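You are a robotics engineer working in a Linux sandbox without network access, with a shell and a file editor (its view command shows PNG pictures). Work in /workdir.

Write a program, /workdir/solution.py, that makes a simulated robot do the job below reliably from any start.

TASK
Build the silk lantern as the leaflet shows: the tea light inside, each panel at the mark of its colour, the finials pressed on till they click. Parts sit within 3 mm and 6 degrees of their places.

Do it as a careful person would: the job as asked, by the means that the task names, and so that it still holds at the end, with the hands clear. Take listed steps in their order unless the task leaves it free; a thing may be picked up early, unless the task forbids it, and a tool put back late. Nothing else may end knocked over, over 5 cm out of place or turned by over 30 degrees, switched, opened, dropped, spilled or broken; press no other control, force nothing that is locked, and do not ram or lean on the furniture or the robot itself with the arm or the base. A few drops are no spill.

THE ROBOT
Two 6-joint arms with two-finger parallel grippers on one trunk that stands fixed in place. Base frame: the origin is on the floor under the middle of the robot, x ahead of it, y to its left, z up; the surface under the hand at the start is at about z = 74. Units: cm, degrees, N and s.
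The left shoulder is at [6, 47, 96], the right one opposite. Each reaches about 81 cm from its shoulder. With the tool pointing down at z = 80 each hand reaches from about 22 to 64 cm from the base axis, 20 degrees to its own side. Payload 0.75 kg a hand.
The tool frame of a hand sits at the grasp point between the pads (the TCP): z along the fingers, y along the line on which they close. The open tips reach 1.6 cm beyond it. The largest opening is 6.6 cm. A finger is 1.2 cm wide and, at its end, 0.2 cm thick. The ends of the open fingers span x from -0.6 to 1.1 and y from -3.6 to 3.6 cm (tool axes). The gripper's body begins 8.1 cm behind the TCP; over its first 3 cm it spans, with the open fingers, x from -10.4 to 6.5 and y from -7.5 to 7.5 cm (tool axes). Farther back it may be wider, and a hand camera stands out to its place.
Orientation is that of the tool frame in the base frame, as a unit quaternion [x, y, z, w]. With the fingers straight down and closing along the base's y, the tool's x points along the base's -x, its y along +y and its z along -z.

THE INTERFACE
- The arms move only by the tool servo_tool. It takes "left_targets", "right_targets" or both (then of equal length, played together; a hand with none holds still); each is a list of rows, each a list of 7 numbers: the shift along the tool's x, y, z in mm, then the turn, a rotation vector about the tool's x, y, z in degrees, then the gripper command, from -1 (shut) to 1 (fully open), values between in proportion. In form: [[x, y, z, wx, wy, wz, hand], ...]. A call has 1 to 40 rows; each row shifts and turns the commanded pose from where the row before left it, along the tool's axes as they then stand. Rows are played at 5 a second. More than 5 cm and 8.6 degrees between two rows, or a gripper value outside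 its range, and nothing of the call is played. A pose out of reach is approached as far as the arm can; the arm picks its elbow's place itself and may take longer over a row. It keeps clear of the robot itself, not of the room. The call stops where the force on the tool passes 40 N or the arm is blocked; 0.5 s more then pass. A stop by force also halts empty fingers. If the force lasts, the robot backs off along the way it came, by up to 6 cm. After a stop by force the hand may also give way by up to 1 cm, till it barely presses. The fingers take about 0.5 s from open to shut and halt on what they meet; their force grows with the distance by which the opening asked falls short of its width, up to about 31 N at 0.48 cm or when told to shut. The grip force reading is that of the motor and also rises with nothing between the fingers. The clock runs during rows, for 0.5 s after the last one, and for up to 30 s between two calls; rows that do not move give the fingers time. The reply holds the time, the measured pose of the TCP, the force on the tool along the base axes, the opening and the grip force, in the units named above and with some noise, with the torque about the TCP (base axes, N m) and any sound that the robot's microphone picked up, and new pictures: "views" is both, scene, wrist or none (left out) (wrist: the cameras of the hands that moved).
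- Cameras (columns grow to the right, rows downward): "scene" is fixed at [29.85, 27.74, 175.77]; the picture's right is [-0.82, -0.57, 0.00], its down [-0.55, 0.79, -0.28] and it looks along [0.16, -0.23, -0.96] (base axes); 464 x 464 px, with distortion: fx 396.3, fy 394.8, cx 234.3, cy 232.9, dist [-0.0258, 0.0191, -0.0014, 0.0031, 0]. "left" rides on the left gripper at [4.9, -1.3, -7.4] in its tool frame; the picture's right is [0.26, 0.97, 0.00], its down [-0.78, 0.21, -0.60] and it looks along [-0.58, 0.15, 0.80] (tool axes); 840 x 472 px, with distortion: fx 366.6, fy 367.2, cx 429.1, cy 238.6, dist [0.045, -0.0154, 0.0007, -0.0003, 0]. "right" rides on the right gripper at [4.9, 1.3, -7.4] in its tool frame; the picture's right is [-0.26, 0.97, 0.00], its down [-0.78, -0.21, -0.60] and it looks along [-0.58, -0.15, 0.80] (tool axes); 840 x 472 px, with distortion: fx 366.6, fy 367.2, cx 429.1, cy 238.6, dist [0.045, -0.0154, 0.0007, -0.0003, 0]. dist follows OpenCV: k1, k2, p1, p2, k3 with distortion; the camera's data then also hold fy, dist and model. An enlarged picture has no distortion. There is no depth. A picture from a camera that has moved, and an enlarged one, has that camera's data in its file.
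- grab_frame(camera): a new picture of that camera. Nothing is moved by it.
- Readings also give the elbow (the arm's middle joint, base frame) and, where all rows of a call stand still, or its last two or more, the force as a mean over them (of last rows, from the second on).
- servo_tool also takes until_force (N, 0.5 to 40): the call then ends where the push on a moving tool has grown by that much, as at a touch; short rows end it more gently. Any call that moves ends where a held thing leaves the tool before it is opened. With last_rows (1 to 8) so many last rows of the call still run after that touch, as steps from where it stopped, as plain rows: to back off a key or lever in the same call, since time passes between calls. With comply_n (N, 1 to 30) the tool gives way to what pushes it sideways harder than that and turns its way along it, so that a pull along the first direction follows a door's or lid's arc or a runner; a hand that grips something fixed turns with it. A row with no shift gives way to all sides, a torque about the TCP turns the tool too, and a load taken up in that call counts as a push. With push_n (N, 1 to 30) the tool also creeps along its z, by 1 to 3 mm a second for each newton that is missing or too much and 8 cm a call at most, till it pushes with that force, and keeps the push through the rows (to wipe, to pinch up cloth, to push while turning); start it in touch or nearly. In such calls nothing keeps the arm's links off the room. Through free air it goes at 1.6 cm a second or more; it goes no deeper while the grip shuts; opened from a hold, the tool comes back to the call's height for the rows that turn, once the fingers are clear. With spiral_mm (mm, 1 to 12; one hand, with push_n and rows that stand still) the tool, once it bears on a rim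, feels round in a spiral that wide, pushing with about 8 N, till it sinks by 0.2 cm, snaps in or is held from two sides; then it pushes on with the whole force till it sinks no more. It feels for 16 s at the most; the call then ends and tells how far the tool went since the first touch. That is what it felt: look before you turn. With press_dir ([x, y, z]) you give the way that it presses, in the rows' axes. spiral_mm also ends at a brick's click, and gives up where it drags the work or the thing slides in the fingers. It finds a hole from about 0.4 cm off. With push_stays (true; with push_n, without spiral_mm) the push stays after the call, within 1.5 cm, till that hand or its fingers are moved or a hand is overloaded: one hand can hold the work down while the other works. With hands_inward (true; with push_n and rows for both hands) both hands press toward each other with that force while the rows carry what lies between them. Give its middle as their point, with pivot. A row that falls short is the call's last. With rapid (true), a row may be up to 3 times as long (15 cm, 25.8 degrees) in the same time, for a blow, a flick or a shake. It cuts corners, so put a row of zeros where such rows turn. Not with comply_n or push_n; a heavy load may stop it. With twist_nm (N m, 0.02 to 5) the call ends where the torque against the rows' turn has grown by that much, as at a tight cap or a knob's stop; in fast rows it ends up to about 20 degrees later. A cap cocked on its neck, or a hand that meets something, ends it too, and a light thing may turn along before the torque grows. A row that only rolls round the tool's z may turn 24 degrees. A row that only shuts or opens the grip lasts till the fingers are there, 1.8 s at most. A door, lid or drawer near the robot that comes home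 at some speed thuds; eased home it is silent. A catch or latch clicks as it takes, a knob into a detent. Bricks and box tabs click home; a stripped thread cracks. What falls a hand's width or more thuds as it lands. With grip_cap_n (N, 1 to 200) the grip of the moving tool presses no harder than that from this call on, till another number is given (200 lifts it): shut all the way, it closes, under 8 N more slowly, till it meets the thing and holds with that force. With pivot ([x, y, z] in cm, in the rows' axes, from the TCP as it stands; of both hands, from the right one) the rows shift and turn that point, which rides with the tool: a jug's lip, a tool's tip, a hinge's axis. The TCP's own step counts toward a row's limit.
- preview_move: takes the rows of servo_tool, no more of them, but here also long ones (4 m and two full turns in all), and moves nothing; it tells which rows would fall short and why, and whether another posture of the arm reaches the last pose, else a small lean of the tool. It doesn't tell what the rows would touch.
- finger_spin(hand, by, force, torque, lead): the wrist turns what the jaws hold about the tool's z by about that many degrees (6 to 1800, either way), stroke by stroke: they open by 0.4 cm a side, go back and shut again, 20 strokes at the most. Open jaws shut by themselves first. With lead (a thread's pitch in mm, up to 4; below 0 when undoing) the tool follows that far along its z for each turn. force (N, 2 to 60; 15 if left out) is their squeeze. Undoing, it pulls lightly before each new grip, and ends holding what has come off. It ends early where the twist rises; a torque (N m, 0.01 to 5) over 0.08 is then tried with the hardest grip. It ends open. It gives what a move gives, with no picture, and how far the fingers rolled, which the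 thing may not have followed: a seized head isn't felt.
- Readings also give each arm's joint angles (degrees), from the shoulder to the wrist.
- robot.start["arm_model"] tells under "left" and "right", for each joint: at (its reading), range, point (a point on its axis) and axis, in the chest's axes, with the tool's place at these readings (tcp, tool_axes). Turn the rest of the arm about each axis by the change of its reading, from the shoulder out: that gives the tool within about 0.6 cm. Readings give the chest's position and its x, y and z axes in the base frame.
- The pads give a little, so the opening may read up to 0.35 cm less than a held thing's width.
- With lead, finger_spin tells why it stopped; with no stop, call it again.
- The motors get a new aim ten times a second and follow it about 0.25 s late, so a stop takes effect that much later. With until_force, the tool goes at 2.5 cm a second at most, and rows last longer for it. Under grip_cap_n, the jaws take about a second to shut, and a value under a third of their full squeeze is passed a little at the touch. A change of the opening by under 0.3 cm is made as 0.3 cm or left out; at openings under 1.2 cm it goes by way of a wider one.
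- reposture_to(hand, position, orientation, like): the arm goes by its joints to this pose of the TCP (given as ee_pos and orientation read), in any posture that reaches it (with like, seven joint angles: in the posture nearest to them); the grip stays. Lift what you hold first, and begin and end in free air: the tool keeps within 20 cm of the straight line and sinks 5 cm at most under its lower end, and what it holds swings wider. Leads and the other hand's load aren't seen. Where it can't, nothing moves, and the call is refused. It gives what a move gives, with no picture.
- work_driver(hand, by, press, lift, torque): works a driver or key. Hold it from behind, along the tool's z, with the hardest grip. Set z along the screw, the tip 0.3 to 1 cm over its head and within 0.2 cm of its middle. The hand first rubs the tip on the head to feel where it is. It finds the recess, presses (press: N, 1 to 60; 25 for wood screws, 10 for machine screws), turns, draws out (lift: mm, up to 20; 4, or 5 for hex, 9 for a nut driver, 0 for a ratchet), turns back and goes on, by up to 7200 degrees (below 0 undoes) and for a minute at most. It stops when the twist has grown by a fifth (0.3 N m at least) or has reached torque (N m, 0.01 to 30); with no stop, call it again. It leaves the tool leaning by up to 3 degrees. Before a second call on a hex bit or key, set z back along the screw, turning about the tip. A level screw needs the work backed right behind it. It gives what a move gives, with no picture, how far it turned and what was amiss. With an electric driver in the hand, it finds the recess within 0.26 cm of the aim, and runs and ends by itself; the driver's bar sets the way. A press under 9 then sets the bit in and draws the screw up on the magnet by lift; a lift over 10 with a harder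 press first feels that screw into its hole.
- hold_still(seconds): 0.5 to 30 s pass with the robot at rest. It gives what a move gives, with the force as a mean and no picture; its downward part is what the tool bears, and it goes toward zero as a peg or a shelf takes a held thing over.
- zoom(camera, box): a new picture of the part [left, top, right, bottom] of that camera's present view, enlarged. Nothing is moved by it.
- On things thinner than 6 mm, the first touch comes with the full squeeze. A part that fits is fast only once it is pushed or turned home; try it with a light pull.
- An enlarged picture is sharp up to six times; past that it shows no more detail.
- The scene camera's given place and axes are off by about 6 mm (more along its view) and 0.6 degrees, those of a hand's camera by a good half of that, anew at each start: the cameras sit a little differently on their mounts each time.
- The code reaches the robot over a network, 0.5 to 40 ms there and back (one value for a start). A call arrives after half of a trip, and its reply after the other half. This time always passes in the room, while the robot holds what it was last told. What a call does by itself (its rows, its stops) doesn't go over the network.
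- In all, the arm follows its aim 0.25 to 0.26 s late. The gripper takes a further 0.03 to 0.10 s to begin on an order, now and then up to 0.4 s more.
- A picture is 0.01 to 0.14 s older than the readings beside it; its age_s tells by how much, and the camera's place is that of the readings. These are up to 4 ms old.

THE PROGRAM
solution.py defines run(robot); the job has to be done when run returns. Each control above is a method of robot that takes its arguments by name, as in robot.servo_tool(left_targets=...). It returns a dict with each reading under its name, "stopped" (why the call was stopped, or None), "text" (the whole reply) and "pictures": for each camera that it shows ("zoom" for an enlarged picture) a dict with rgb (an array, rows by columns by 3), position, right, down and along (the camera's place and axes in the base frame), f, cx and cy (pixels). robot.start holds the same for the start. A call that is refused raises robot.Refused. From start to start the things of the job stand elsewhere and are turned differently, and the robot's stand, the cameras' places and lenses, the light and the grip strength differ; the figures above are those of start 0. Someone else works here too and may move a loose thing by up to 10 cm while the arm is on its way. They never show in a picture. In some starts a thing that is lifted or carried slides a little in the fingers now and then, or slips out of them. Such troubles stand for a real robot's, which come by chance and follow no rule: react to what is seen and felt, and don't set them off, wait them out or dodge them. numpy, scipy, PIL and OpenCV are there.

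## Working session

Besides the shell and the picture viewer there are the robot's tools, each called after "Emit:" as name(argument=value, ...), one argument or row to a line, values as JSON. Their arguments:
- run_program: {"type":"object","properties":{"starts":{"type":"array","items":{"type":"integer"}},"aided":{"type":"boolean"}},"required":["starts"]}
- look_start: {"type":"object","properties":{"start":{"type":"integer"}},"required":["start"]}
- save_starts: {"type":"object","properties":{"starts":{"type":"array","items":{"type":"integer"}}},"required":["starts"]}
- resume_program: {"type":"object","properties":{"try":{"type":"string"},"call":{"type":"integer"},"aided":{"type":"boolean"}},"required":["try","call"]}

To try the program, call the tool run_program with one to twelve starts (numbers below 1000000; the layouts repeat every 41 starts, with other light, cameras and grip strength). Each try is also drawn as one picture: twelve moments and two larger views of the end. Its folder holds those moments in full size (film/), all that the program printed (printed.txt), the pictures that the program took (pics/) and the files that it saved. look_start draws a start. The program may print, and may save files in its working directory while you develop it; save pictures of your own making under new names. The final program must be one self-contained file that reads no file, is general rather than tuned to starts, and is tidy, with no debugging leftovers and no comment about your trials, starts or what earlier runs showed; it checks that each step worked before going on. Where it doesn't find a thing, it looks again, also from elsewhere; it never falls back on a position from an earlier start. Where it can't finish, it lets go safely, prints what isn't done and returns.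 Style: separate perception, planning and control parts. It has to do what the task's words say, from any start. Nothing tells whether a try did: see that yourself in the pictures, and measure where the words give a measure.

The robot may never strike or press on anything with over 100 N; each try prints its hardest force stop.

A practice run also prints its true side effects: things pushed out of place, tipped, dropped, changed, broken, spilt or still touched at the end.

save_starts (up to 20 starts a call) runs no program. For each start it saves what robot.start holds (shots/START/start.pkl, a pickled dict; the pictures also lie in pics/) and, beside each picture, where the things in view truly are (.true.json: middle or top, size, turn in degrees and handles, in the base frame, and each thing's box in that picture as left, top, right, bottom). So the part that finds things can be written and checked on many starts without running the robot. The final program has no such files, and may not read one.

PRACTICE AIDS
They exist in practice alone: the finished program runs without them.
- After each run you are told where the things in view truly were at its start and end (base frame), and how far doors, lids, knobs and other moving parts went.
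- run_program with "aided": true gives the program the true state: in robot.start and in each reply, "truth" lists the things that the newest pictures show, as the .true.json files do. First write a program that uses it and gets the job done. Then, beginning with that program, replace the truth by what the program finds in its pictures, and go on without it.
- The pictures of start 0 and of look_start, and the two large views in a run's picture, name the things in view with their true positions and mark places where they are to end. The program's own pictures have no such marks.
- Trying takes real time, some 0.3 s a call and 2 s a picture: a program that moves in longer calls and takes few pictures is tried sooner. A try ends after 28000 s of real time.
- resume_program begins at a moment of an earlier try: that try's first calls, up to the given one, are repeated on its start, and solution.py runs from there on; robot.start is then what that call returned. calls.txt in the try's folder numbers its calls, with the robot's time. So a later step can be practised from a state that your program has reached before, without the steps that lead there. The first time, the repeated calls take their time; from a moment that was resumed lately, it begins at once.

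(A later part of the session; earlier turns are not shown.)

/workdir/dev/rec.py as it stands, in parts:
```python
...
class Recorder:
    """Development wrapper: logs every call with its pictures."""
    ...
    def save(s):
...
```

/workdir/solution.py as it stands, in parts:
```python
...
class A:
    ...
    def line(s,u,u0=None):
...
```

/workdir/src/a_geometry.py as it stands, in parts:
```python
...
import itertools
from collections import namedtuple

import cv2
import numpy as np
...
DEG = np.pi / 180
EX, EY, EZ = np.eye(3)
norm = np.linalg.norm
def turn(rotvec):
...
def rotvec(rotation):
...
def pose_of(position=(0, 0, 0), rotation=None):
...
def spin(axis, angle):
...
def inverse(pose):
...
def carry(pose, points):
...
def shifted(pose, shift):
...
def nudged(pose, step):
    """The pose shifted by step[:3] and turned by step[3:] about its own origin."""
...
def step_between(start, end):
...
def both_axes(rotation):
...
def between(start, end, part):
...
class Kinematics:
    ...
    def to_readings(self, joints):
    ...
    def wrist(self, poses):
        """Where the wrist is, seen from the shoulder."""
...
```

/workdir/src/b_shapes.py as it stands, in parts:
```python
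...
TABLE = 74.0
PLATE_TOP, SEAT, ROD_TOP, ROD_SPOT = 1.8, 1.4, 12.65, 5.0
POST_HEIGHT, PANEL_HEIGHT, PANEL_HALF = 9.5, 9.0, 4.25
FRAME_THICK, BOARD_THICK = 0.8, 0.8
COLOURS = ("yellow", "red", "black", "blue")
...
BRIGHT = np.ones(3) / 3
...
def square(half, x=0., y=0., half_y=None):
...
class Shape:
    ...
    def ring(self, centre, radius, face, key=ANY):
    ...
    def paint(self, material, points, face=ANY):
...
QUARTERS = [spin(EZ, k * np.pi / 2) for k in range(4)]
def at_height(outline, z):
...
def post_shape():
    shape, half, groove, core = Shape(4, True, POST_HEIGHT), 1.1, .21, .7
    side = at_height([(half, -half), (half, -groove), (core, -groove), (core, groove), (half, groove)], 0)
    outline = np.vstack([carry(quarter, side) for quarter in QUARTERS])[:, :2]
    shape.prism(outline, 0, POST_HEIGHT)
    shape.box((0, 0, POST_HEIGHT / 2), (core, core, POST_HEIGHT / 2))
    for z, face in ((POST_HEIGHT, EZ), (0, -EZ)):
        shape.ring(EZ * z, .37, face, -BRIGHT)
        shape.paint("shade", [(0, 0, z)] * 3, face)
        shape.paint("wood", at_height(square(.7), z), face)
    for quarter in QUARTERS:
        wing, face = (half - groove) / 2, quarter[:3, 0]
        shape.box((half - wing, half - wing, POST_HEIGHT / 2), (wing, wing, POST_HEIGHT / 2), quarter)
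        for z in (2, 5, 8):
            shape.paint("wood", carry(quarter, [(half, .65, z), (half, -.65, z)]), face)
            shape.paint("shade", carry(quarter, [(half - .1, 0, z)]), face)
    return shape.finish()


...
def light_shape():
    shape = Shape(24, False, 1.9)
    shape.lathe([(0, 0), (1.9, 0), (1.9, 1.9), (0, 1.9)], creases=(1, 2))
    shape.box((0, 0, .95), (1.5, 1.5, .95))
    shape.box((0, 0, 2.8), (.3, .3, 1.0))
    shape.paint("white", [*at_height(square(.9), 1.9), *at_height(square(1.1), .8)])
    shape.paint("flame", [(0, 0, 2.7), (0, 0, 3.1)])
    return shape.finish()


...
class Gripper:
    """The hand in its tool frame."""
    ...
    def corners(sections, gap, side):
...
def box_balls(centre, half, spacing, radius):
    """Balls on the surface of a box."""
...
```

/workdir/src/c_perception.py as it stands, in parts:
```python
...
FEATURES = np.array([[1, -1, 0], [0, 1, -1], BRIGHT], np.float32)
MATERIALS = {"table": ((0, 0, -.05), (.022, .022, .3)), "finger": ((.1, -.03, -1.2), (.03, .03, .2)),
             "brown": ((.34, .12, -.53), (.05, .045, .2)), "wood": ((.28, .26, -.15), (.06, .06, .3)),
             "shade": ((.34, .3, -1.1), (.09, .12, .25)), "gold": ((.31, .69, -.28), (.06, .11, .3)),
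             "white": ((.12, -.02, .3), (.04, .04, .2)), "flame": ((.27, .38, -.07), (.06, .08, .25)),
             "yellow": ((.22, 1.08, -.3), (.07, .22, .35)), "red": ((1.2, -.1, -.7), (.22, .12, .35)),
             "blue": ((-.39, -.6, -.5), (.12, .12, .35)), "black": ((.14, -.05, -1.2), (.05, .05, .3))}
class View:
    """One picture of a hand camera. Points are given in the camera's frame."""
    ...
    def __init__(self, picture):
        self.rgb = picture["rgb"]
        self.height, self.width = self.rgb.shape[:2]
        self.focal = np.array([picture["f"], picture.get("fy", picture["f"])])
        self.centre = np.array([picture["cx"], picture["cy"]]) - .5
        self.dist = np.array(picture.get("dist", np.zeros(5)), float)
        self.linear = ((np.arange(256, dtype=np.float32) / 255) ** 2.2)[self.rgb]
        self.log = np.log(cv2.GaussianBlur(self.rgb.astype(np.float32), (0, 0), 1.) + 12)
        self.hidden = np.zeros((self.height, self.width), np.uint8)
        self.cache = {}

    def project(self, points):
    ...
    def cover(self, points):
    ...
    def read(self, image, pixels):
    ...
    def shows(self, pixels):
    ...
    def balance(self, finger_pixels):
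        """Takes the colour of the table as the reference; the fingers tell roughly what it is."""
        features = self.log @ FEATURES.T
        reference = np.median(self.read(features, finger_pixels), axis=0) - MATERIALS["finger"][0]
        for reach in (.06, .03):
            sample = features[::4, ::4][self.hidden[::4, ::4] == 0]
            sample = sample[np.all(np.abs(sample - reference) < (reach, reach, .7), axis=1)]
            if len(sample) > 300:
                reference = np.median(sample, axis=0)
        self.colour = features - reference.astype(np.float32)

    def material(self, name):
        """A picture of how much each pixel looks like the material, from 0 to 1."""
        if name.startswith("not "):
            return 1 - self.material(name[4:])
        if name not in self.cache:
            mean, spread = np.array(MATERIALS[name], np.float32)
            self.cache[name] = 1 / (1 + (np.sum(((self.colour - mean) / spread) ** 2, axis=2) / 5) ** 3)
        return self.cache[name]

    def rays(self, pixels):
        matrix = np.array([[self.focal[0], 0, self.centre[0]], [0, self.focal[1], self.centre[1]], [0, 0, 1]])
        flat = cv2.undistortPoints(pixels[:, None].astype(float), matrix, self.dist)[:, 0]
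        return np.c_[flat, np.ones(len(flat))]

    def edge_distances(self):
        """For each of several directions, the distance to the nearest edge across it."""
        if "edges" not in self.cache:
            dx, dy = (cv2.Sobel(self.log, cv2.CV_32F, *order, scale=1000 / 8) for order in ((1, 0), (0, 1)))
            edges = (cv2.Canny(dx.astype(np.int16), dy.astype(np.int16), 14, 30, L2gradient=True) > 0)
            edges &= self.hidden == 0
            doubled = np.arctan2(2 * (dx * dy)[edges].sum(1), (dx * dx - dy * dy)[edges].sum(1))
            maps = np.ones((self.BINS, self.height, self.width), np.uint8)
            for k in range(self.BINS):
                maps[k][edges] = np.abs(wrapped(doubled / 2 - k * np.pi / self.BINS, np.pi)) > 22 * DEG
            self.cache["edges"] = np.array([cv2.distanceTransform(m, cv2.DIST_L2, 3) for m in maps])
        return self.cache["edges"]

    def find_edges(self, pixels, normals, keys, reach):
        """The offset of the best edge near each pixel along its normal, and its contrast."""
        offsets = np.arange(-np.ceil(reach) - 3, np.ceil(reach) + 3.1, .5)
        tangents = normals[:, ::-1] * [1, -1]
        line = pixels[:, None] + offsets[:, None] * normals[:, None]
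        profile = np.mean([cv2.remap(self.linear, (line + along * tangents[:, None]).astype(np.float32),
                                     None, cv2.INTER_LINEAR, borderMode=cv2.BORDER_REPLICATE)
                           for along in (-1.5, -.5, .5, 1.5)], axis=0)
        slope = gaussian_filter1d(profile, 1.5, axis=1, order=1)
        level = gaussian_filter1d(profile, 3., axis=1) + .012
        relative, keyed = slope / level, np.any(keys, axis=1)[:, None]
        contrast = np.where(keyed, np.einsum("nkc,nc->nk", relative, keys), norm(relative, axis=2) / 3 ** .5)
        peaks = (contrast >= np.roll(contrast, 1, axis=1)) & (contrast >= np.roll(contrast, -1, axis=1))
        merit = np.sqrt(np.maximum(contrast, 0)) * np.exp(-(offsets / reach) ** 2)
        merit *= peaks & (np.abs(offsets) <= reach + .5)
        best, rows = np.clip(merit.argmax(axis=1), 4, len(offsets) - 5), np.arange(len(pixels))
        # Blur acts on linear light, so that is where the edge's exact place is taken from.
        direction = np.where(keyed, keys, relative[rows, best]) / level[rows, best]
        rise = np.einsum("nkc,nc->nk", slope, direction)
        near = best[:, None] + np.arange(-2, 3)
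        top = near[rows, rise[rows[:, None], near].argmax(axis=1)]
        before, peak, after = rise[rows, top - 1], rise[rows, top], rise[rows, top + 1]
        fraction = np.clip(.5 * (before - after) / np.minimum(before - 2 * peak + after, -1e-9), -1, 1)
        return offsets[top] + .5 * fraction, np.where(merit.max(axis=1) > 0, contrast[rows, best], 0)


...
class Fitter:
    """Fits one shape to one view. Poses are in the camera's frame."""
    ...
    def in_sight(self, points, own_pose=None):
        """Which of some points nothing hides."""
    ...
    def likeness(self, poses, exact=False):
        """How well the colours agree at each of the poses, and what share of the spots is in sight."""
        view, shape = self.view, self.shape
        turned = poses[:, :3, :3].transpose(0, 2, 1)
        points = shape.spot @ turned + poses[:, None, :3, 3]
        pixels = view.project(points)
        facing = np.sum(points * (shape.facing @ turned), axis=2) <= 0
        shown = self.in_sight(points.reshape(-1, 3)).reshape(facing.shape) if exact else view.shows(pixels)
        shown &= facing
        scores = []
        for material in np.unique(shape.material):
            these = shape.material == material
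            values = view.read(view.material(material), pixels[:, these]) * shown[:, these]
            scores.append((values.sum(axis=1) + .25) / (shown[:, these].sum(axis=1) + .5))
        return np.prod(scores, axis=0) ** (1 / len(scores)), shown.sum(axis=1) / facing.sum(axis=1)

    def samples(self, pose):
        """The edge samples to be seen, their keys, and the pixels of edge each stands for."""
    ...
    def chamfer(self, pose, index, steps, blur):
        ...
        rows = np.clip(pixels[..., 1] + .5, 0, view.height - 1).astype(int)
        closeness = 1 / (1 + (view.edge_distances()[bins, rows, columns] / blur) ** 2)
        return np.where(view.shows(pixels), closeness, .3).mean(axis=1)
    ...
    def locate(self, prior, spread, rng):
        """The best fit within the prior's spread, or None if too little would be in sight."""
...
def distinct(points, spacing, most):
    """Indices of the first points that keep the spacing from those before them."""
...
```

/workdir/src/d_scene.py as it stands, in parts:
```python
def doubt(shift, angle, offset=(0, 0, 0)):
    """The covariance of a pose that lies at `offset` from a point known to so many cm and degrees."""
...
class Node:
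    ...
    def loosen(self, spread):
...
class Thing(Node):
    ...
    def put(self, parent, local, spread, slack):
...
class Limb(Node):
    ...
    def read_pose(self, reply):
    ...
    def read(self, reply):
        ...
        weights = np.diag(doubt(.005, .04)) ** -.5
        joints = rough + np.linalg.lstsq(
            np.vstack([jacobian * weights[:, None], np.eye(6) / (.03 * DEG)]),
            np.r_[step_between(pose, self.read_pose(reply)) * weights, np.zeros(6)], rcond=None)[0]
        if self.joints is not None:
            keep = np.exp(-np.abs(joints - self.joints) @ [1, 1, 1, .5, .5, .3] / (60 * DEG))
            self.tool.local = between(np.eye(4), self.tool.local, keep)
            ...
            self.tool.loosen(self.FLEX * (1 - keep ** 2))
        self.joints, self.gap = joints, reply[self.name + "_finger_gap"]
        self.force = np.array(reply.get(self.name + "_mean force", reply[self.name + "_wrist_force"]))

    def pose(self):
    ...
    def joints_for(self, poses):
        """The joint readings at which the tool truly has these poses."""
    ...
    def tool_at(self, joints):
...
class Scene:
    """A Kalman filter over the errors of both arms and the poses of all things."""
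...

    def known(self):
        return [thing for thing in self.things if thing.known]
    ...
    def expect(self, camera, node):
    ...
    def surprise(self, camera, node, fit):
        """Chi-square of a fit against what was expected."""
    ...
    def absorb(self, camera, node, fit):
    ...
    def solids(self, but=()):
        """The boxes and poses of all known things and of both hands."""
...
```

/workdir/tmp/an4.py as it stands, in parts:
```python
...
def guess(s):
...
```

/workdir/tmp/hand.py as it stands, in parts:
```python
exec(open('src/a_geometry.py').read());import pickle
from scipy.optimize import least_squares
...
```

View /workdir/tmp/a.png

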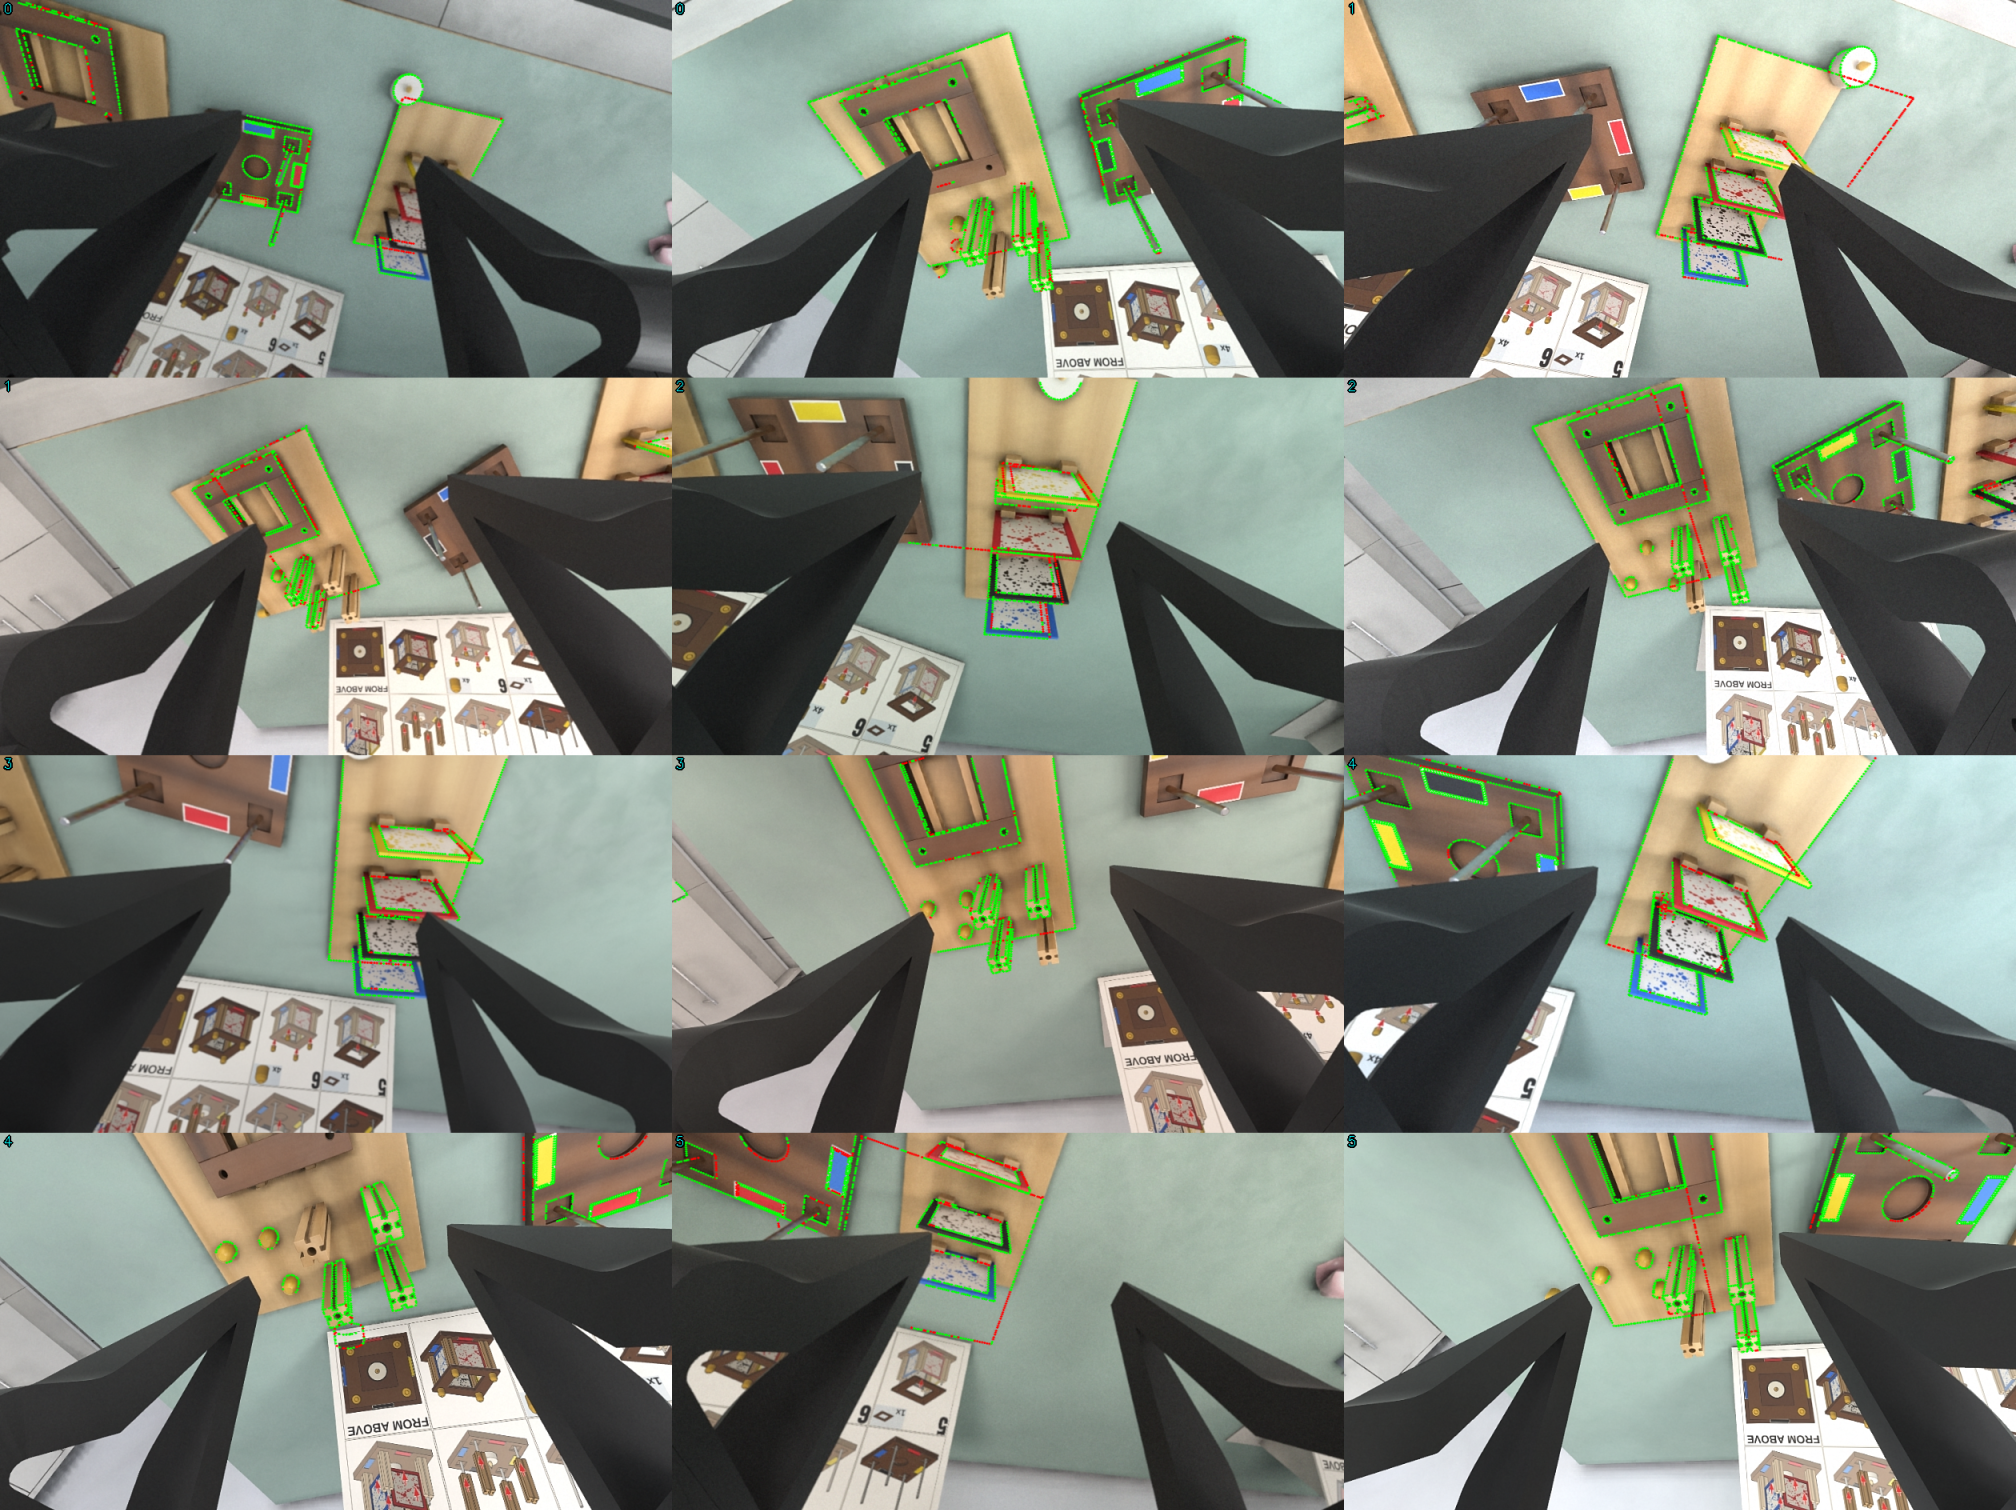

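```bash
cd /workdir; python3 - <<'EOF'
s=open('src/c_perception.py').read()
s=s.replace('''        self.rgb = picture["rgb"]
        self.height, self.width = self.rgb.shape[:2]''','''        self.rgb = picture["rgb"]
        self.height, self.width = self.rgb.shape[:2]''')
s=s.replace('''        self.linear = ((np.arange(256, dtype=np.float32) / 255) ** 2.2)[self.rgb]
        self.log = np.log(cv2.GaussianBlur(self.rgb.astype(np.float32), (0, 0), 1.) + 12)
        self.hidden = np.zeros((self.height, self.width), np.uint8)
        self.cache = {}
''','''        self.linear = (65535 * (np.arange(256) / 255) ** 2.2).astype(np.uint16)[self.rgb]
        self.hidden = np.zeros((self.height, self.width), np.uint8)
        self.colour = self.distances = None

    def log_rgb(self):
        return np.log(cv2.GaussianBlur(self.rgb.astype(np.float32), (0, 0), 1.) + 12)
''')
s=s.replace("features = self.log @ FEATURES.T","features = cv2.transform(self.log_rgb(), FEATURES)")
s=s.replace("self.colour = features - reference.astype(np.float32)","self.colour = (features - reference.astype(np.float32)).astype(np.float16)")
a=s.index('    def material(self, name):');b=s.index('    def rays(')
s=s[:a]+'''    def material(self, name, pixels=None):
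        """How much some pixels, or all of them, look like the material, from 0 to 1."""
        if name.startswith("not "):
            return 1 - self.material(name[4:], pixels)
        mean, spread = np.array(MATERIALS[name], np.float32)
        away = ((self.colour if pixels is None else self.read(self.colour, pixels)) - mean) / spread
        return 1 / (1 + (np.einsum("...i,...i", away, away) / 5) ** 3)

    def pixels_of(self, name):
        return (self.material(name) > .5) & (self.hidden == 0)

'''+s[b:]
s=s.replace('''        """For each of several directions, the distance to the nearest edge across it."""
        if "edges" not in self.cache:
            dx, dy = (cv2.Sobel(self.log, cv2.CV_32F, *order, scale=1000 / 8) for order in ((1, 0), (0, 1)))''','''        """For each of several directions, the distance to the nearest edge, in quarter pixels."""
        if self.distances is None:
            log = self.log_rgb()
            dx, dy = (cv2.Sobel(log, cv2.CV_32F, *order, scale=1000 / 8) for order in ((1, 0), (0, 1)))''')
s=s.replace('''            self.cache["edges"] = np.array([cv2.distanceTransform(m, cv2.DIST_L2, 3) for m in maps])
        return self.cache["edges"]''','''            self.distances = np.array([cv2.convertScaleAbs(np.minimum(cv2.distanceTransform(m, cv2.DIST_L2, 3), 99), alpha=4)
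                                       for m in maps])
        return self.distances''')
s=s.replace("view.edge_distances()[bins, rows, columns] / blur","view.edge_distances()[bins, rows, columns] / (4 * blur)")
s=s.replace("for along in (-1.5, -.5, .5, 1.5)], axis=0)","for along in (-1.5, -.5, .5, 1.5)], axis=0) / 65535")
s=s.replace("view.read(view.material(material), pixels[:, these])","view.material(material, pixels[:, these])")
open('src/c_perception.py','w').write(s)

s=open('src/d_scene.py').read()
s=s.replace('''        joints = rough + np.linalg.lstsq(
            np.vstack([jacobian * weights[:, None], np.eye(6) / (.03 * DEG)]),
            np.r_[step_between(pose, self.read_pose(reply)) * weights, np.zeros(6)], rcond=None)[0]
        if self.joints is not None:
''','''        self.assume(rough + np.linalg.lstsq(
            np.vstack([jacobian * weights[:, None], np.eye(6) / (.03 * DEG)]),
            np.r_[step_between(pose, self.read_pose(reply)) * weights, np.zeros(6)], rcond=None)[0])
        self.gap = reply[self.name + "_finger_gap"]
        self.force = np.array(reply.get(self.name + "_mean force", reply[self.name + "_wrist_force"]))

    def assume(self, joints):
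        """The farther the joints go, the less is known of the flex."""
        if self.joints is not None:
''')
s=s.replace('''        self.joints, self.gap = joints, reply[self.name + "_finger_gap"]
        self.force = np.array(reply.get(self.name + "_mean force", reply[self.name + "_wrist_force"]))
''','''        self.joints = joints
''')
s=s.replace('''    def known(self):''','''    @contextmanager
    def supposing(self):
        """Whatever is learnt within this block is forgotten after it."""
        covariance, states = self.covariance.copy(), [dict(vars(node)) for node in self.nodes]
        yield
        self.covariance = covariance
        for node, state in zip(self.nodes, states):
            vars(node).update(state)

    def known(self):''')
open('src/d_scene.py','w').write(s)
s=open('src/a_geometry.py').read()
s=s.replace("from collections import namedtuple\n","from collections import namedtuple\nfrom contextlib import contextmanager\n")
open('src/a_geometry.py','w').write(s)
s=open('src/b_shapes.py').read()
s=s.replace('''        shape.ring(EZ * z, .37, face, -BRIGHT)
        shape.paint("shade", [(0, 0, z)] * 3, face)''','''        shape.ring(EZ * z, .37, face, -BRIGHT)
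        shape.paint("shade", [(0, 0, z)] * 2, face)''')
s=s.replace('''    shape.paint("white", [*at_height(square(.9), 1.9), *at_height(square(1.1), .8)])
    shape.paint("flame", [(0, 0, 2.7), (0, 0, 3.1)])''','''    shape.paint("flame", [(0, 0, 2.7), (0, 0, 3.1)])
    shape.paint("white", [*at_height(square(.9), 1.9), *at_height(square(1.1), .8)])''')
open('src/b_shapes.py','w').write(s)
EOF
cat > src/e_eyes.py <<'EOF'


def lying(height, radius, tip=90):
    """The pose of a turned or square part on its side, its middle over the origin."""
    return pose_of(EZ * radius) @ spin(EY, tip * DEG) @ pose_of(-EZ * height / 2)


# The ways in which a thing may rest on the table or on a board, and the doubt in its height and tilt.
Rest = namedtuple("Rest", "pose height tilt")
FLAT = Rest(np.eye(4), .02, .1)
RAISED = pose_of(EZ * BOARD_THICK / 2)
RESTS = {"base": [FLAT], "board": [FLAT],
         "light": [Rest(RAISED, .5, 14), Rest(RAISED @ lying(1.9, 1.9), .5, 10)],
         "post": [Rest(RAISED, .4, .1), Rest(RAISED @ lying(POST_HEIGHT, 1.1), .5, 5)],
         "panel": [Rest(pose_of(EZ * BOARD_THICK), .05, 2)],
         "frame": [Rest(pose_of(EZ * 2), .2, 1), Rest(RAISED, .5, 4)],
         "finial": [Rest(RAISED, .4, .1), Rest(RAISED @ lying(2.1, .9), .4, 4),
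                    Rest(RAISED @ lying(2.1, 1.2, 125), .3, 12)]}
WORK_AREA = np.array([(18, -58), (72, 58)])


def flat_poses(cloud, z):
    """Poses from rows of x, y and yaw."""
    poses = np.tile(np.eye(4), (len(cloud), 1, 1))
    poses[:, :3, :3] = Rotation.from_rotvec(np.outer(cloud[:, 2], EZ)).as_matrix()
    poses[:, :2, 3], poses[:, 2, 3] = cloud[:, :2], z
    return poses


def table_grid(spacing, z=TABLE):
    axes = [np.arange(low, high, spacing) for low, high in WORK_AREA.T]
    return np.stack(np.meshgrid(*axes, [z], indexing="ij"), axis=-1)[:, :, 0]


class Eyes:
    """Turns pictures into knowledge of the scene."""

    CELL = .5

    def __init__(self, scene):
        self.scene, self.rng = scene, np.random.default_rng(0)
        self.lenses, self.table_views = {}, []
        self.marks = np.zeros((4, len(COLOURS)))

    def view(self, limb, picture):
        """Prepares a picture; the open fingers in the first one tell how the camera is mounted."""
        view, scene = View(picture), self.scene
        view.limb, view.joints = limb, limb.joints
        if limb.name not in self.lenses and limb.gap > 5:
            fitter = Fitter(view, Gripper.shape(limb.gap))
            fit = fitter.locate(*scene.expect(limb.camera, limb.fingers), self.rng)
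            if fit and fit.matched > .7:
                scene.absorb(limb.camera, limb.fingers, fit)
                self.lenses[limb.name] = view
        tool = inverse(limb.camera.local)
        for side in (1, -1):
            for sections in (Gripper.FINGER, Gripper.KNUCKLE):
                view.cover(carry(tool, Gripper.corners(sections, limb.gap, side)))
        view.balance(view.project(carry(tool, [(.8, side * (limb.gap / 2 + .3), z)
                                               for side in (1, -1) for z in (0, -1, -2)])))
        self.table_views.append((limb, limb.joints, np.packbits(view.pixels_of("table"), axis=1)))
        return view

    @contextmanager
    def back_to(self, view):
        """Within this block the arm is taken to stand as it did for the picture."""
        now = view.limb.joints
        view.limb.assume(view.joints)
        yield
        view.limb.assume(now)

    def fitter(self, view, thing):
        back = inverse(view.limb.camera.pose())
        return Fitter(view, thing.shape, [(boxes, back @ pose)
                                          for boxes, pose in self.scene.solids(but=(thing, view.limb))])

    def measure(self, view, thing, slack):
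        """The fit of a thing near its expected pose; False if it is not there, None if out of sight."""
        scene, camera, fitter = self.scene, view.limb.camera, self.fitter(view, thing)
        prior, spread = scene.expect(camera, thing)
        if fitter.samples(prior)[2].sum() < 25 + 16 * thing.shape.radius:
            return None
        frame = inverse(camera.pose()) @ (thing.parent.pose() if thing.parent else np.eye(4))
        slack = both_axes(frame[:3, :3]) @ slack @ both_axes(frame[:3, :3]).T
        fit = fitter.locate(prior, spread + .02 * slack, self.rng)
        if slack.any() and (not fit or fit.matched < .7 or scene.surprise(camera, thing, fit) > 20):
            wide = fitter.locate(prior, spread + slack, self.rng)
            if wide and (not fit or wide.matched > fit.matched + .04):
                fit = wide
        self.note(view, thing, fitter, fit)
        return bool(fit and fit.matched > .5 and fitter.likeness(fit.pose[None], True)[0][0] > .35) and fit

    def note(self, view, thing, fitter, fit):
        pass

    def track(self, view, thing):
        """Refines a known thing's pose. False if it is not there, None if the view cannot tell."""
        fit = self.measure(view, thing, thing.slack)
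        if fit:
            if self.scene.surprise(view.limb.camera, thing, fit) > 20:
                thing.loosen(thing.slack)
            self.accept(view, thing, fit)
        return fit and True

    def accept(self, view, thing, fit):
        self.scene.absorb(view.limb.camera, thing, fit)
        if thing is self.scene.base:
            fitter = self.fitter(view, thing)
            for votes, quarter in zip(self.marks, QUARTERS):
                points = carry(fit.pose @ quarter, [(6.45, y, PLATE_TOP + .03) for y in np.linspace(-1.4, 1.4, 5)])
                pixels = view.project(points[fitter.in_sight(points, fit.pose)])
                votes += [view.material(colour, pixels).sum() for colour in COLOURS]

    def mark_colours(self):
        """The colour on each side of the base, or None while that is in doubt."""
        orders = sorted(itertools.permutations(range(4)), key=lambda order: -self.marks[range(4), order].sum())
        lead = self.marks[range(4), orders[0]].sum() - self.marks[range(4), orders[1]].sum()
        return [COLOURS[k] for k in orders[0]] if lead > 3 else None

    def guesses(self, view, thing, rest, most):
        """A few poses of a thing at rest at which its colours agree with the picture, with their scores."""
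        fitter, shape, rng, count = self.fitter(view, thing), thing.shape, self.rng, 3000
        eye, anchor = view.limb.camera.pose(), shape.material[0]
        rows, columns = np.nonzero(view.pixels_of(anchor))
        if len(rows) < 5:
            return []
        chosen = rng.integers(len(rows), size=count)
        rays = view.rays(np.c_[columns[chosen], rows[chosen]]) @ eye[:3, :3].T
        spots = carry(rest.pose, shape.spot[rng.choice(np.flatnonzero(shape.material == anchor), count)])
        yaws = rng.uniform(0, 2 * np.pi, count)
        hits = eye[:3, 3] + rays * ((TABLE + spots[:, 2] - eye[2, 3]) / np.minimum(rays[:, 2], -.3))[:, None]
        cloud = np.c_[(hits - Rotation.from_rotvec(np.outer(yaws, EZ)).apply(spots))[:, :2], yaws]
        sizes = max(1, shape.radius / 7) * np.array([1, 1, 1 / (norm(spots[:, :2], axis=1).max() + .3)])
        for jitter, children in ((.5, 25), (.25, 25), (.1, 3), (0, 0)):
            cloud = cloud[np.all((cloud[:, :2] > WORK_AREA[0]) & (cloud[:, :2] < WORK_AREA[1]), axis=1)]
            if not len(cloud):
                return []
            poses = flat_poses(cloud, TABLE) @ rest.pose
            scores, shown = fitter.likeness(inverse(eye) @ poses, exact=not children)
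            scores *= np.minimum(shown / .75, 1)
            order = np.argsort(-scores)[:1500]
            leaders = cloud[order[distinct(cloud[order, :2], .6, 50)]]
            if children:
                brood = np.repeat(leaders, children, axis=0)
                cloud = np.vstack([leaders, brood + rng.normal(size=brood.shape) * jitter * sizes])
        order = order[scores[order] > .55]
        return [(scores[k], poses[k]) for k in order[distinct(cloud[order, :2], 1.8, most)]]

    def lay(self, thing, pose, rest):
        """Enters a thing at a guessed pose."""
        turning = 0 if thing.shape.round and rest is RESTS[thing.kind][0] else 3 + 20 / thing.shape.radius
        offset = pose[:3, 3] - carry(pose, thing.shape.middle)
        thing.put(None, pose, doubt((.6, .6, rest.height), (rest.tilt, rest.tilt, turning), offset),
                  doubt((.4, .4, rest.height / 2), (rest.tilt / 2, rest.tilt / 2, turning / 2), offset))

    def examine(self, thing, pose, rest, views):
        """How well two views bear out a guess, the first view being its source, and their fits."""
        fits = []
        with self.scene.supposing():
            self.lay(thing, pose, rest)
            for view in views:
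                with self.back_to(view):
                    fit = len(fits) < 3 and self.measure(view, thing, np.zeros((6, 6)))
                    if fit and fit.matched > .62 and self.scene.surprise(view.limb.camera, thing, fit) < 25:
                        self.scene.absorb(view.limb.camera, thing, fit)
                        fits.append((view, fit))
                if not fits:
                    break
            centre = thing.centre()
        return sum(sorted(fit.matched for _, fit in fits)[-2:]) / 2, centre, fits

    def find(self, things, views):
        """Looks all over some pictures for things of one shape whose poses are unknown."""
        thing, guesses, found = things[0], [], []
        for rank, rest in enumerate(RESTS[thing.kind]):
            for view in views:
                with self.back_to(view):
                    guesses += [(score, pose, rank, view)
                                for score, pose in self.guesses(view, thing, rest, len(things) + 1)]
        for _, pose, rank, view in sorted(guesses, key=lambda guess: -guess[0])[:4 + 5 * len(things)]:
            centre, rest = carry(pose, thing.shape.middle), RESTS[thing.kind][rank]
            if self.is_taken(thing, centre) or any(
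                    norm(centre - other[1]) < 1.5 and other[0] > .8 and other[4] is rest for other in found):
                continue
            score, centre, fits = self.examine(thing, pose, rest, sorted(views, key=lambda other: other is not view))
            found.append((score - .02 * rank, centre, fits, pose, rest))
        for score, centre, fits, pose, rest in sorted(found, key=lambda entry: -entry[0]):
            thing = next((each for each in things if not each.known), None)
            if thing and score > (.8 if thing.kind == "board" else .68) and not self.is_taken(thing, centre):
                self.lay(thing, pose, rest)
                if thing is self.scene.base:
                    self.marks[:] = 0
                for view, fit in fits:
                    with self.back_to(view):
                        self.accept(view, thing, fit)

    def is_taken(self, thing, centre):
        """Whether a thing with its middle there would lie within another thing."""
        for other in self.scene.known():
            if (other.kind == "board") == (thing.kind == "board"):
                away = np.abs(carry(inverse(other.pose()), centre) - other.shape.middle)
                if other.kind == "base":
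                    away[2] *= 4
                if np.all(away < np.abs(other.shape.point - other.shape.middle).max(axis=0) + .6):
                    return True
        return False

    def bare_table(self):
        """The cells of the work area in which the bare table top was seen."""
        cells = table_grid(self.CELL)
        bare = np.zeros(cells.shape[:2], bool)
        for limb, joints, packed in self.table_views:
            lens, table = self.lenses[limb.name], np.unpackbits(packed, axis=1)
            points = carry(inverse(limb.tool_at(joints) @ limb.camera.local), cells)
            pixels = lens.project(points)
            inside = np.all((pixels > 0) & (pixels < (lens.width, lens.height)), axis=-1) & (points[..., 2] > 1)
            bare |= inside & (lens.read(table, pixels) > 0)
        return bare
EOF
sed -i 's/                if other.kind == "base":/                if False:/' src/e_eyes.py; python3 - <<'EOF'
s=open('/workdir/src/e_eyes.py').read()
s=s.replace('''                if False:
                    away[2] *= 4
''','')
open('/workdir/src/e_eyes.py','w').write(s)
EOF
cat > src/f_planning.py <<'EOF'


# =============================================================================
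# Planning
# =============================================================================

class Trouble(Exception):
    """A step did not go as planned."""


DOWN = np.diag([-1., 1, -1])


def grasp(point, tilt, depth):
    """A tool pose that closes along a thing's y, with `point` on the pads, `depth` from their tips.

    A positive tilt puts the camera on the hand's high side.
    """
    rotation = turn(EY * tilt * DEG) @ DOWN
    return pose_of(point - rotation @ (Gripper.PAD_MIDDLE, 0, Gripper.TIP - depth), rotation)


def backed(pose, distance):
    """A tool pose drawn back along the fingers."""
    return pose @ pose_of(-EZ * distance)


def raised(poses, height):
    return pose_of(EZ * height) @ poses


def both_ways(*tilts):
    return sorted({*tilts, *(-tilt for tilt in tilts)})


# Per kind of part: its width in the grip, the opening to take it with, the lift that frees it,
# how far above its seat it first meets the lantern, and its grasps with what each costs in sight.
Handling = namedtuple("Handling", "width opening lift entry grasps")
HANDLING = {
    "light": Handling(3.8, 5.4, 1.5, PLATE_TOP - SEAT,
                      [(grasp(EZ * 1.3, tilt, .65), 0) for tilt in both_ways(0, 10, 20, 30)]),
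    "post": Handling(2.2, 4.2, 1.5, ROD_TOP - SEAT,
                     [(grasp(EZ * 8.2, tilt, .9), max(0, -8 - tilt, tilt - 20) / 15)
                      for tilt in both_ways(0, 8, 15, 22, 30, 38, 46, 90)]),
    "panel": Handling(.3, 2.4, 2.5, POST_HEIGHT,
                      [(grasp(np.array([x, 0, 8.3]), tilt, .8), (x + 2) / 5 + max(0, -tilt) / 20)
                       for x in (-2, -1, 0, 1, 2) for tilt in both_ways(0, 10, 20, 30, 40)]),
    "frame": Handling(3.0, 4.4, 1.5, ROD_TOP - SEAT - POST_HEIGHT,
                      [(grasp(np.array([0, y, .5]), tilt, .35), abs(tilt) / 20)
                       for y in (5.1, -5.1) for tilt in both_ways(0, 10, 20, 30)]),
    "finial": Handling(1.8, 3.2, 1.5, ROD_TOP - SEAT - POST_HEIGHT - FRAME_THICK,
                       [(grasp(EZ * .9, tilt, .65 - min(abs(tilt), 45) / 300), max(0, -tilt) / 40)
                        for tilt in both_ways(0, 10, 20, 32, 45, 60, 90)])}
HOVER = 4.5


class Obstacles:
    """Solid boxes and the table, for measuring how much room is left around a set of balls."""

    def __init__(self, solids):
        frames = np.array([pose @ pose_of(centre) for boxes, pose in solids for centre, _ in boxes])
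        self.centres, self.axes = frames[:, :3, 3], frames[:, :3, :3]
        self.halves = np.concatenate([boxes[:, 1] for boxes, _ in solids])

    def room(self, balls, pose):
        points, radii = carry(pose, balls[:, :3]), balls[:, 3]
        low, high = points.min(axis=0) - 4, points.max(axis=0) + 4
        extent = np.einsum("nij,nj->ni", np.abs(self.axes), self.halves)
        near = np.all((self.centres + extent > low) & (self.centres - extent < high), axis=1)
        outside = np.abs((points - self.centres[near, None]) @ self.axes[near]) - self.halves[near, None]
        distances = norm(np.maximum(outside, 0), axis=2) + np.minimum(outside.max(axis=2), 0)
        return min(np.min(distances - radii, initial=3), np.min(points[:, 2] - radii) - TABLE)


Leg = namedtuple("Leg", "limb variant grasp target final")


class Planner:
    """Chooses where to look from, how to take and bring the parts, and the ways between."""

    RELAY = 4.
    CLEAR_HEIGHT = TABLE + 15.5

    def __init__(self, scene, eyes):
        self.scene, self.eyes, self.stands = scene, eyes, {}

    @staticmethod
    def strain(limb, tools):
        """Grows as the joints near their limits, and is infinite beyond them."""
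        margin = limb.kinematics.margin(limb.joints_for(tools))
        return np.where(margin > 0, np.exp(-np.abs(margin) / (7 * DEG)), np.inf)

    def effort(self, limb, tools, rise):
        """The cost of working at tool poses, from which the hand has to rise and to draw back."""
        tilt = np.arccos(np.clip(-tools[..., 2, 2], -1, 1))
        cost, down = np.full(tilt.shape, np.inf), tilt < 56 * DEG
        tools = tools[down]
        cost[down] = (tilt[down] / (30 * DEG)) ** 2 + np.max(
            [self.strain(limb, poses) for poses in (tools, raised(tools, rise), backed(tools, HOVER))], axis=0)
        return cost

    def hand_fits(self, obstacles, tool, opening, rise):
        balls = Gripper.balls(opening)
        poses = [tool, *(backed(tool, back) for back in (1.5, 3, HOVER)),
                 *(raised(tool, height) for height in np.arange(rise, 0, -2.5))]
        return all(obstacles.room(balls, pose) > 0 for pose in poses)

    # ---- Ways -----------------------------------------------------------------------------------

    def load(self, limb, gap):
        """Balls around a hand and what it holds, in the tool frame, and what is in their way."""
        held = [thing for thing in self.scene.known() if thing.parent is limb.tool]
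        balls = [Gripper.balls(gap)]
        for thing in held:
            lining = np.vstack([box_balls(centre, half, .9, .2) for centre, half in thing.shape.boxes])
            balls.append(np.c_[carry(thing.local, lining[:, :3]), lining[:, 3]])
        return np.vstack(balls), Obstacles(self.scene.solids(but=(limb, *held)))

    def lifts(self, limb, joints, balls):
        """Postures above the given one, the first being itself, each with its lowest point."""
        tool, postures = limb.tool_at(joints), [joints]
        inward = limb.kinematics.shoulder - tool[:3, 3]
        inward = np.r_[inward[:2], 0] / norm(inward[:2])
        amounts = np.arange(0, 16, 1.)
        for height in (3, 6, 9, 12, 15, 19):
            high = raised(tool, height)
            for poses in ([shifted(high, inward * amount) for amount in amounts],
                          [nudged(high, np.r_[0, 0, 0, np.cross(EZ, inward) * amount / 20]) for amount in amounts]):
                solutions = limb.joints_for(np.array(poses))
                fine = np.flatnonzero(limb.kinematics.margin(solutions) > 0)
                if len(fine) and not np.allclose(solutions[fine[0]], postures[-1]):
                    postures.append(solutions[fine[0]])
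        return [(posture, np.min(carry(limb.tool_at(posture), balls[:, :3])[:, 2])) for posture in postures]

    def route(self, limb, goal, gap):
        """Joint postures that lead clear of everything to a tool pose, high up if it is far."""
        start, end = limb.joints, limb.joints_for(goal)
        if not limb.kinematics.margin(end) > -6 * DEG:
            raise Trouble("out of reach")
        balls, obstacles = self.load(limb, gap)
        ends = [(pose[:3, 3], obstacles.room(balls, pose)) for pose in (limb.tool.pose(), goal)]

        def length(a, b):
            step = step_between(limb.tool_at(a), limb.tool_at(b))
            return norm(step[:3]) + 10 * np.abs(b - a).max()

        shortfalls = {}

        def shortfall(a, b):
            if (a.tobytes(), b.tobytes()) not in shortfalls:
                poses = [limb.tool_at(joints) for joints in np.linspace(a, b, 2 + int(length(a, b) / 1.2))]
                shortfalls[a.tobytes(), b.tobytes()] = max(
                    min(1.5, *(room - .15 + .2 * norm(pose[:3, 3] - point) for point, room in ends))
                    - obstacles.room(balls, pose) for pose in poses)
            return shortfalls[a.tobytes(), b.tobytes()]

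        options = []
        for (first, low1), (second, low2) in itertools.product(*(self.lifts(limb, joints, balls) for joints in (start, end))):
            span = norm((limb.tool_at(first) - limb.tool_at(second))[:2, 3])
            lowness = max(0, self.CLEAR_HEIGHT - low1) + max(0, self.CLEAR_HEIGHT - low2)
            cost = length(start, first) + length(first, second) + length(second, end) + lowness * np.clip(span / 4 - 1, 0, 3)
            options.append((cost, [start, first, second, end]))
        options = [way for _, way in sorted(options, key=lambda option: option[0])][:60]
        for tolerance in (0, .5, 1.):
            for way in options:
                if all(shortfall(way[k], way[k + 1]) <= tolerance for k in (0, 2, 1)):
                    return [b for a, b in zip(way, way[1:]) if a is not b]
        raise Trouble("no clear way")

    # ---- Viewpoints -----------------------------------------------------------------------------

    def standpoints(self, limb):
        """Tool poses in reach, high above the table."""
        if limb.name not in self.stands:
            poses = np.array([
                pose_of(limb.kinematics.shoulder * (1, 1, 0)) @ spin(EZ, -limb.kinematics.side * bearing * DEG)
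                @ pose_of((radius, 0, z)) @ spin(EY, -tilt * DEG) @ pose_of(rotation=DOWN)
                for bearing in range(-4, 70, 9) for radius in range(26, 63, 6) for z in (94, 101) for tilt in (0, 22)])
            poses = (poses[:, None] @ np.array([spin(EZ, k * np.pi / 6) for k in range(12)])).reshape(-1, 4, 4)
            fine = (self.strain(limb, poses) < .5) & (poses[:, 0, 3] > 22) & (poses[:, 0, 3] < 58)
            self.stands[limb.name] = poses[fine]
        return self.stands[limb.name]

    def sight(self, limb, tools, points):
        """How well each point is seen from each tool pose with the hand open, from 0 to 1."""
        cameras, lens = tools @ limb.camera.local, self.eyes.lenses[limb.name]
        rays = (points - cameras[:, None, :3, 3]).astype(np.float32)
        local, distances = rays @ cameras[:, :3, :3].astype(np.float32), norm(rays, axis=2)
        shown = lens.shows(lens.project(local)) & (local[..., 2] > 3)
        return shown * (rays[..., 2] / distances) ** 2 / (1 + (distances / 38) ** 4)

    def viewpoint(self, limb, points, weights, used):
        """The tool pose with the best sight of the weighted points that differs from those used."""
        tools = self.standpoints(limb)
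        worth = np.concatenate([self.sight(limb, part, points) @ weights for part in np.array_split(tools, 8)])
        joints = limb.joints_for(tools)
        worth /= 1 + .06 * np.abs(joints - limb.joints).max(axis=1)
        for view in used:
            if view.limb is limb:
                apart = norm((joints - view.joints) * [2, 2, 2, 1, 1, .5], axis=1)
                worth *= 1 - .6 * np.exp(-(apart / .5) ** 2)
        return tools[worth.argmax()], worth.max()
EOF
cat > src/g_control.py <<'EOF'


# =============================================================================
# Control
# =============================================================================

class Arm:
    """Moves one arm. Each joint is commanded ahead of its goal by what its friction holds back."""

    # How far the command leads each joint while that moves down and while it moves up.
    LEADS = np.array([[-.17, -1.9, -.25, -.05, -.3, -.1], [.17, .4, .5, .05, .1, .1]]) * DEG

    def __init__(self, robot, scene, limb):
        self.robot, self.scene, self.limb = robot, scene, limb
        self.leads, self.senses = self.LEADS.copy(), np.zeros(6, int)
        self.opening, self.command = Gripper.OPEN, limb.joints

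    def synchronise(self):
        """Makes the robot's commanded pose a known one."""
        kinematics, self.command = self.limb.kinematics, self.limb.joints
        pose = kinematics.tool(self.command)
        self.scene.read(self.robot.reposture_to(
            hand=self.limb.name, position=pose[:3, 3].tolist(),
            orientation=Rotation.from_matrix(pose[:3, :3]).as_quat().tolist(),
            like=kinematics.to_readings(self.command).tolist()))

    def lead(self, joints):
        lead = self.leads[self.senses, range(6)]
        reach = norm(self.limb.kinematics.wrist(self.limb.kinematics.tool(joints))[:2])
        lead[1] -= (reach - 50) * (.045, .02)[self.senses[1]] * DEG
        return lead

    def play(self, commands, **options):
        """Sends joint commands as rows. The reply to the last call is returned."""
        kinematics, steps = self.limb.kinematics, []
        for before, after in zip([self.command, *commands], commands):
            size = np.abs(step_between(kinematics.tool(before), kinematics.tool(after)))
            count = 1 + int(max(norm(size[:3]) / 4.7, norm(size[3:]) / (8.2 * DEG)))
            steps += list(np.linspace(before, after, count + 1)[1:])
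        for first in range(0, len(steps), 40):
            rows = []
            for joints in steps[first:first + 40]:
                step = inverse(kinematics.tool(self.command)) @ kinematics.tool(joints)
                rows.append(np.r_[10 * step[:3, 3], rotvec(step[:3, :3]) / DEG,
                                  2 * self.opening / Gripper.OPEN - 1].tolist())
                self.command = joints
            reply = self.robot.servo_tool(**{self.limb.name + "_targets": rows}, **options)
            self.scene.read(reply)
            if reply["stopped"]:
                self.synchronise()
                break
        return reply

    def follow(self, path, learn=.6, **options):
        """Takes the joints along a path, one posture a row. False if the move was stopped."""
        commands, turning_points = [], self.limb.joints
        for joints in path:
            ahead = (joints - turning_points) * (2 * self.senses - 1)
            reverse = ahead < -.05 * DEG
            self.senses = np.where(reverse, 1 - self.senses, self.senses)
            turning_points = np.where(reverse | (ahead > 0), joints, turning_points)
            commands.append(joints + self.lead(joints))
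        before = self.limb.joints
        if self.play(commands, **options)["stopped"]:
            return False
        error = self.command - self.limb.joints - self.lead(self.limb.joints)
        error = learn * np.clip(error, -.6 * DEG, .6 * DEG) * (np.abs(self.limb.joints - before) > .08 * DEG)
        self.leads[self.senses, range(6)] += error
        self.leads[1 - self.senses, range(6)] += error / 2
        return True

    @staticmethod
    def eased(seconds):
        """The parts of a move that are done after each row, with a soft start and end."""
        count = max(1, int(np.ceil(5 * seconds)))
        times = np.arange(1, count + 1) / count
        return (times + 3 * times * times * (3 - 2 * times)) / 4

    def travel(self, postures, speed=13.):
        """Goes through joint postures, pausing at each of them."""
        path, here = [], self.limb.joints
        for posture in postures:
            step = step_between(self.limb.tool_at(here), self.limb.tool_at(posture))
            seconds = .4 + max(norm(step[:3]) / speed, np.abs(posture - here).max() / (30 * DEG))
            path += [here + part * (posture - here) for part in self.eased(seconds)] + [posture]
            here = posture
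        if not self.follow(path):
            raise Trouble("the arm met something on its way")

    def glide(self, goal, speed=4., **options):
        """Moves the tool in a straight line. False if the move was stopped."""
        start = self.limb.tool.pose()
        step = step_between(start, goal)
        parts = self.eased(.2 + (norm(step[:3]) + 10 * norm(step[3:])) / speed)
        path = self.limb.joints_for(np.array([nudged(start, part * step) for part in parts]))
        if np.isnan(path).any():
            raise Trouble("out of reach")
        return self.follow(path, **options)

    def grip(self, opening, **options):
        self.opening = opening
        self.play([self.command] * 2, **options)

    def picture(self):
        return self.play([self.command], views="wrist")["pictures"][self.limb.name]
EOF
cat > tmp/exp7.py <<'EOF'

def run(robot):
    r=Recorder(robot)
    try:
        sc=Scene(r.start);E=Eyes(sc);P=Planner(sc,E);arms={h:Arm(r,sc,l) for h,l in sc.limbs.items()}
        for h,a in arms.items():E.view(a.limb,r.start['pictures'][h])
        def park(a):a.travel(P.route(a.limb,pose_of((30,44*a.limb.kinematics.side,102),DOWN),6.6))
        for a in arms.values():a.synchronise()
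        park(arms['right']);views=[]
        pts=table_grid(3.,77).reshape(-1,3);w=np.exp(-((pts[:,0]-44)/24)**4-((pts[:,1]+2)/44)**4)
        for h,a in arms.items():
            l=a.limb;own=w/(1+np.exp(-(pts[:,1]*l.kinematics.side+14)/4))
            for k in range(5):
                t=time.time();T,worth=P.viewpoint(l,pts,own,views);way=P.route(l,T,6.6);t=time.time()-t;a.travel(way)
                e=step_between(T,l.tool.pose());views.append(E.view(l,a.picture()));own=own*(1-.75*P.sight(l,T[None],pts)[0])
                print(h,T[:3,3].round(0),'%.0f %.1fs'%(worth,t),len(way),e[:3].round(2),(e[3:]/DEG).round(1))
            park(a)
        import resource;print(resource.getrusage(0).ru_maxrss/1e3,'MB')
    finally:r.save()
EOF
cat src/[a-g]*.py dev/rec.py tmp/exp7.py > solution.py; python3 -c "import solution"
```

```text
(no output)
```

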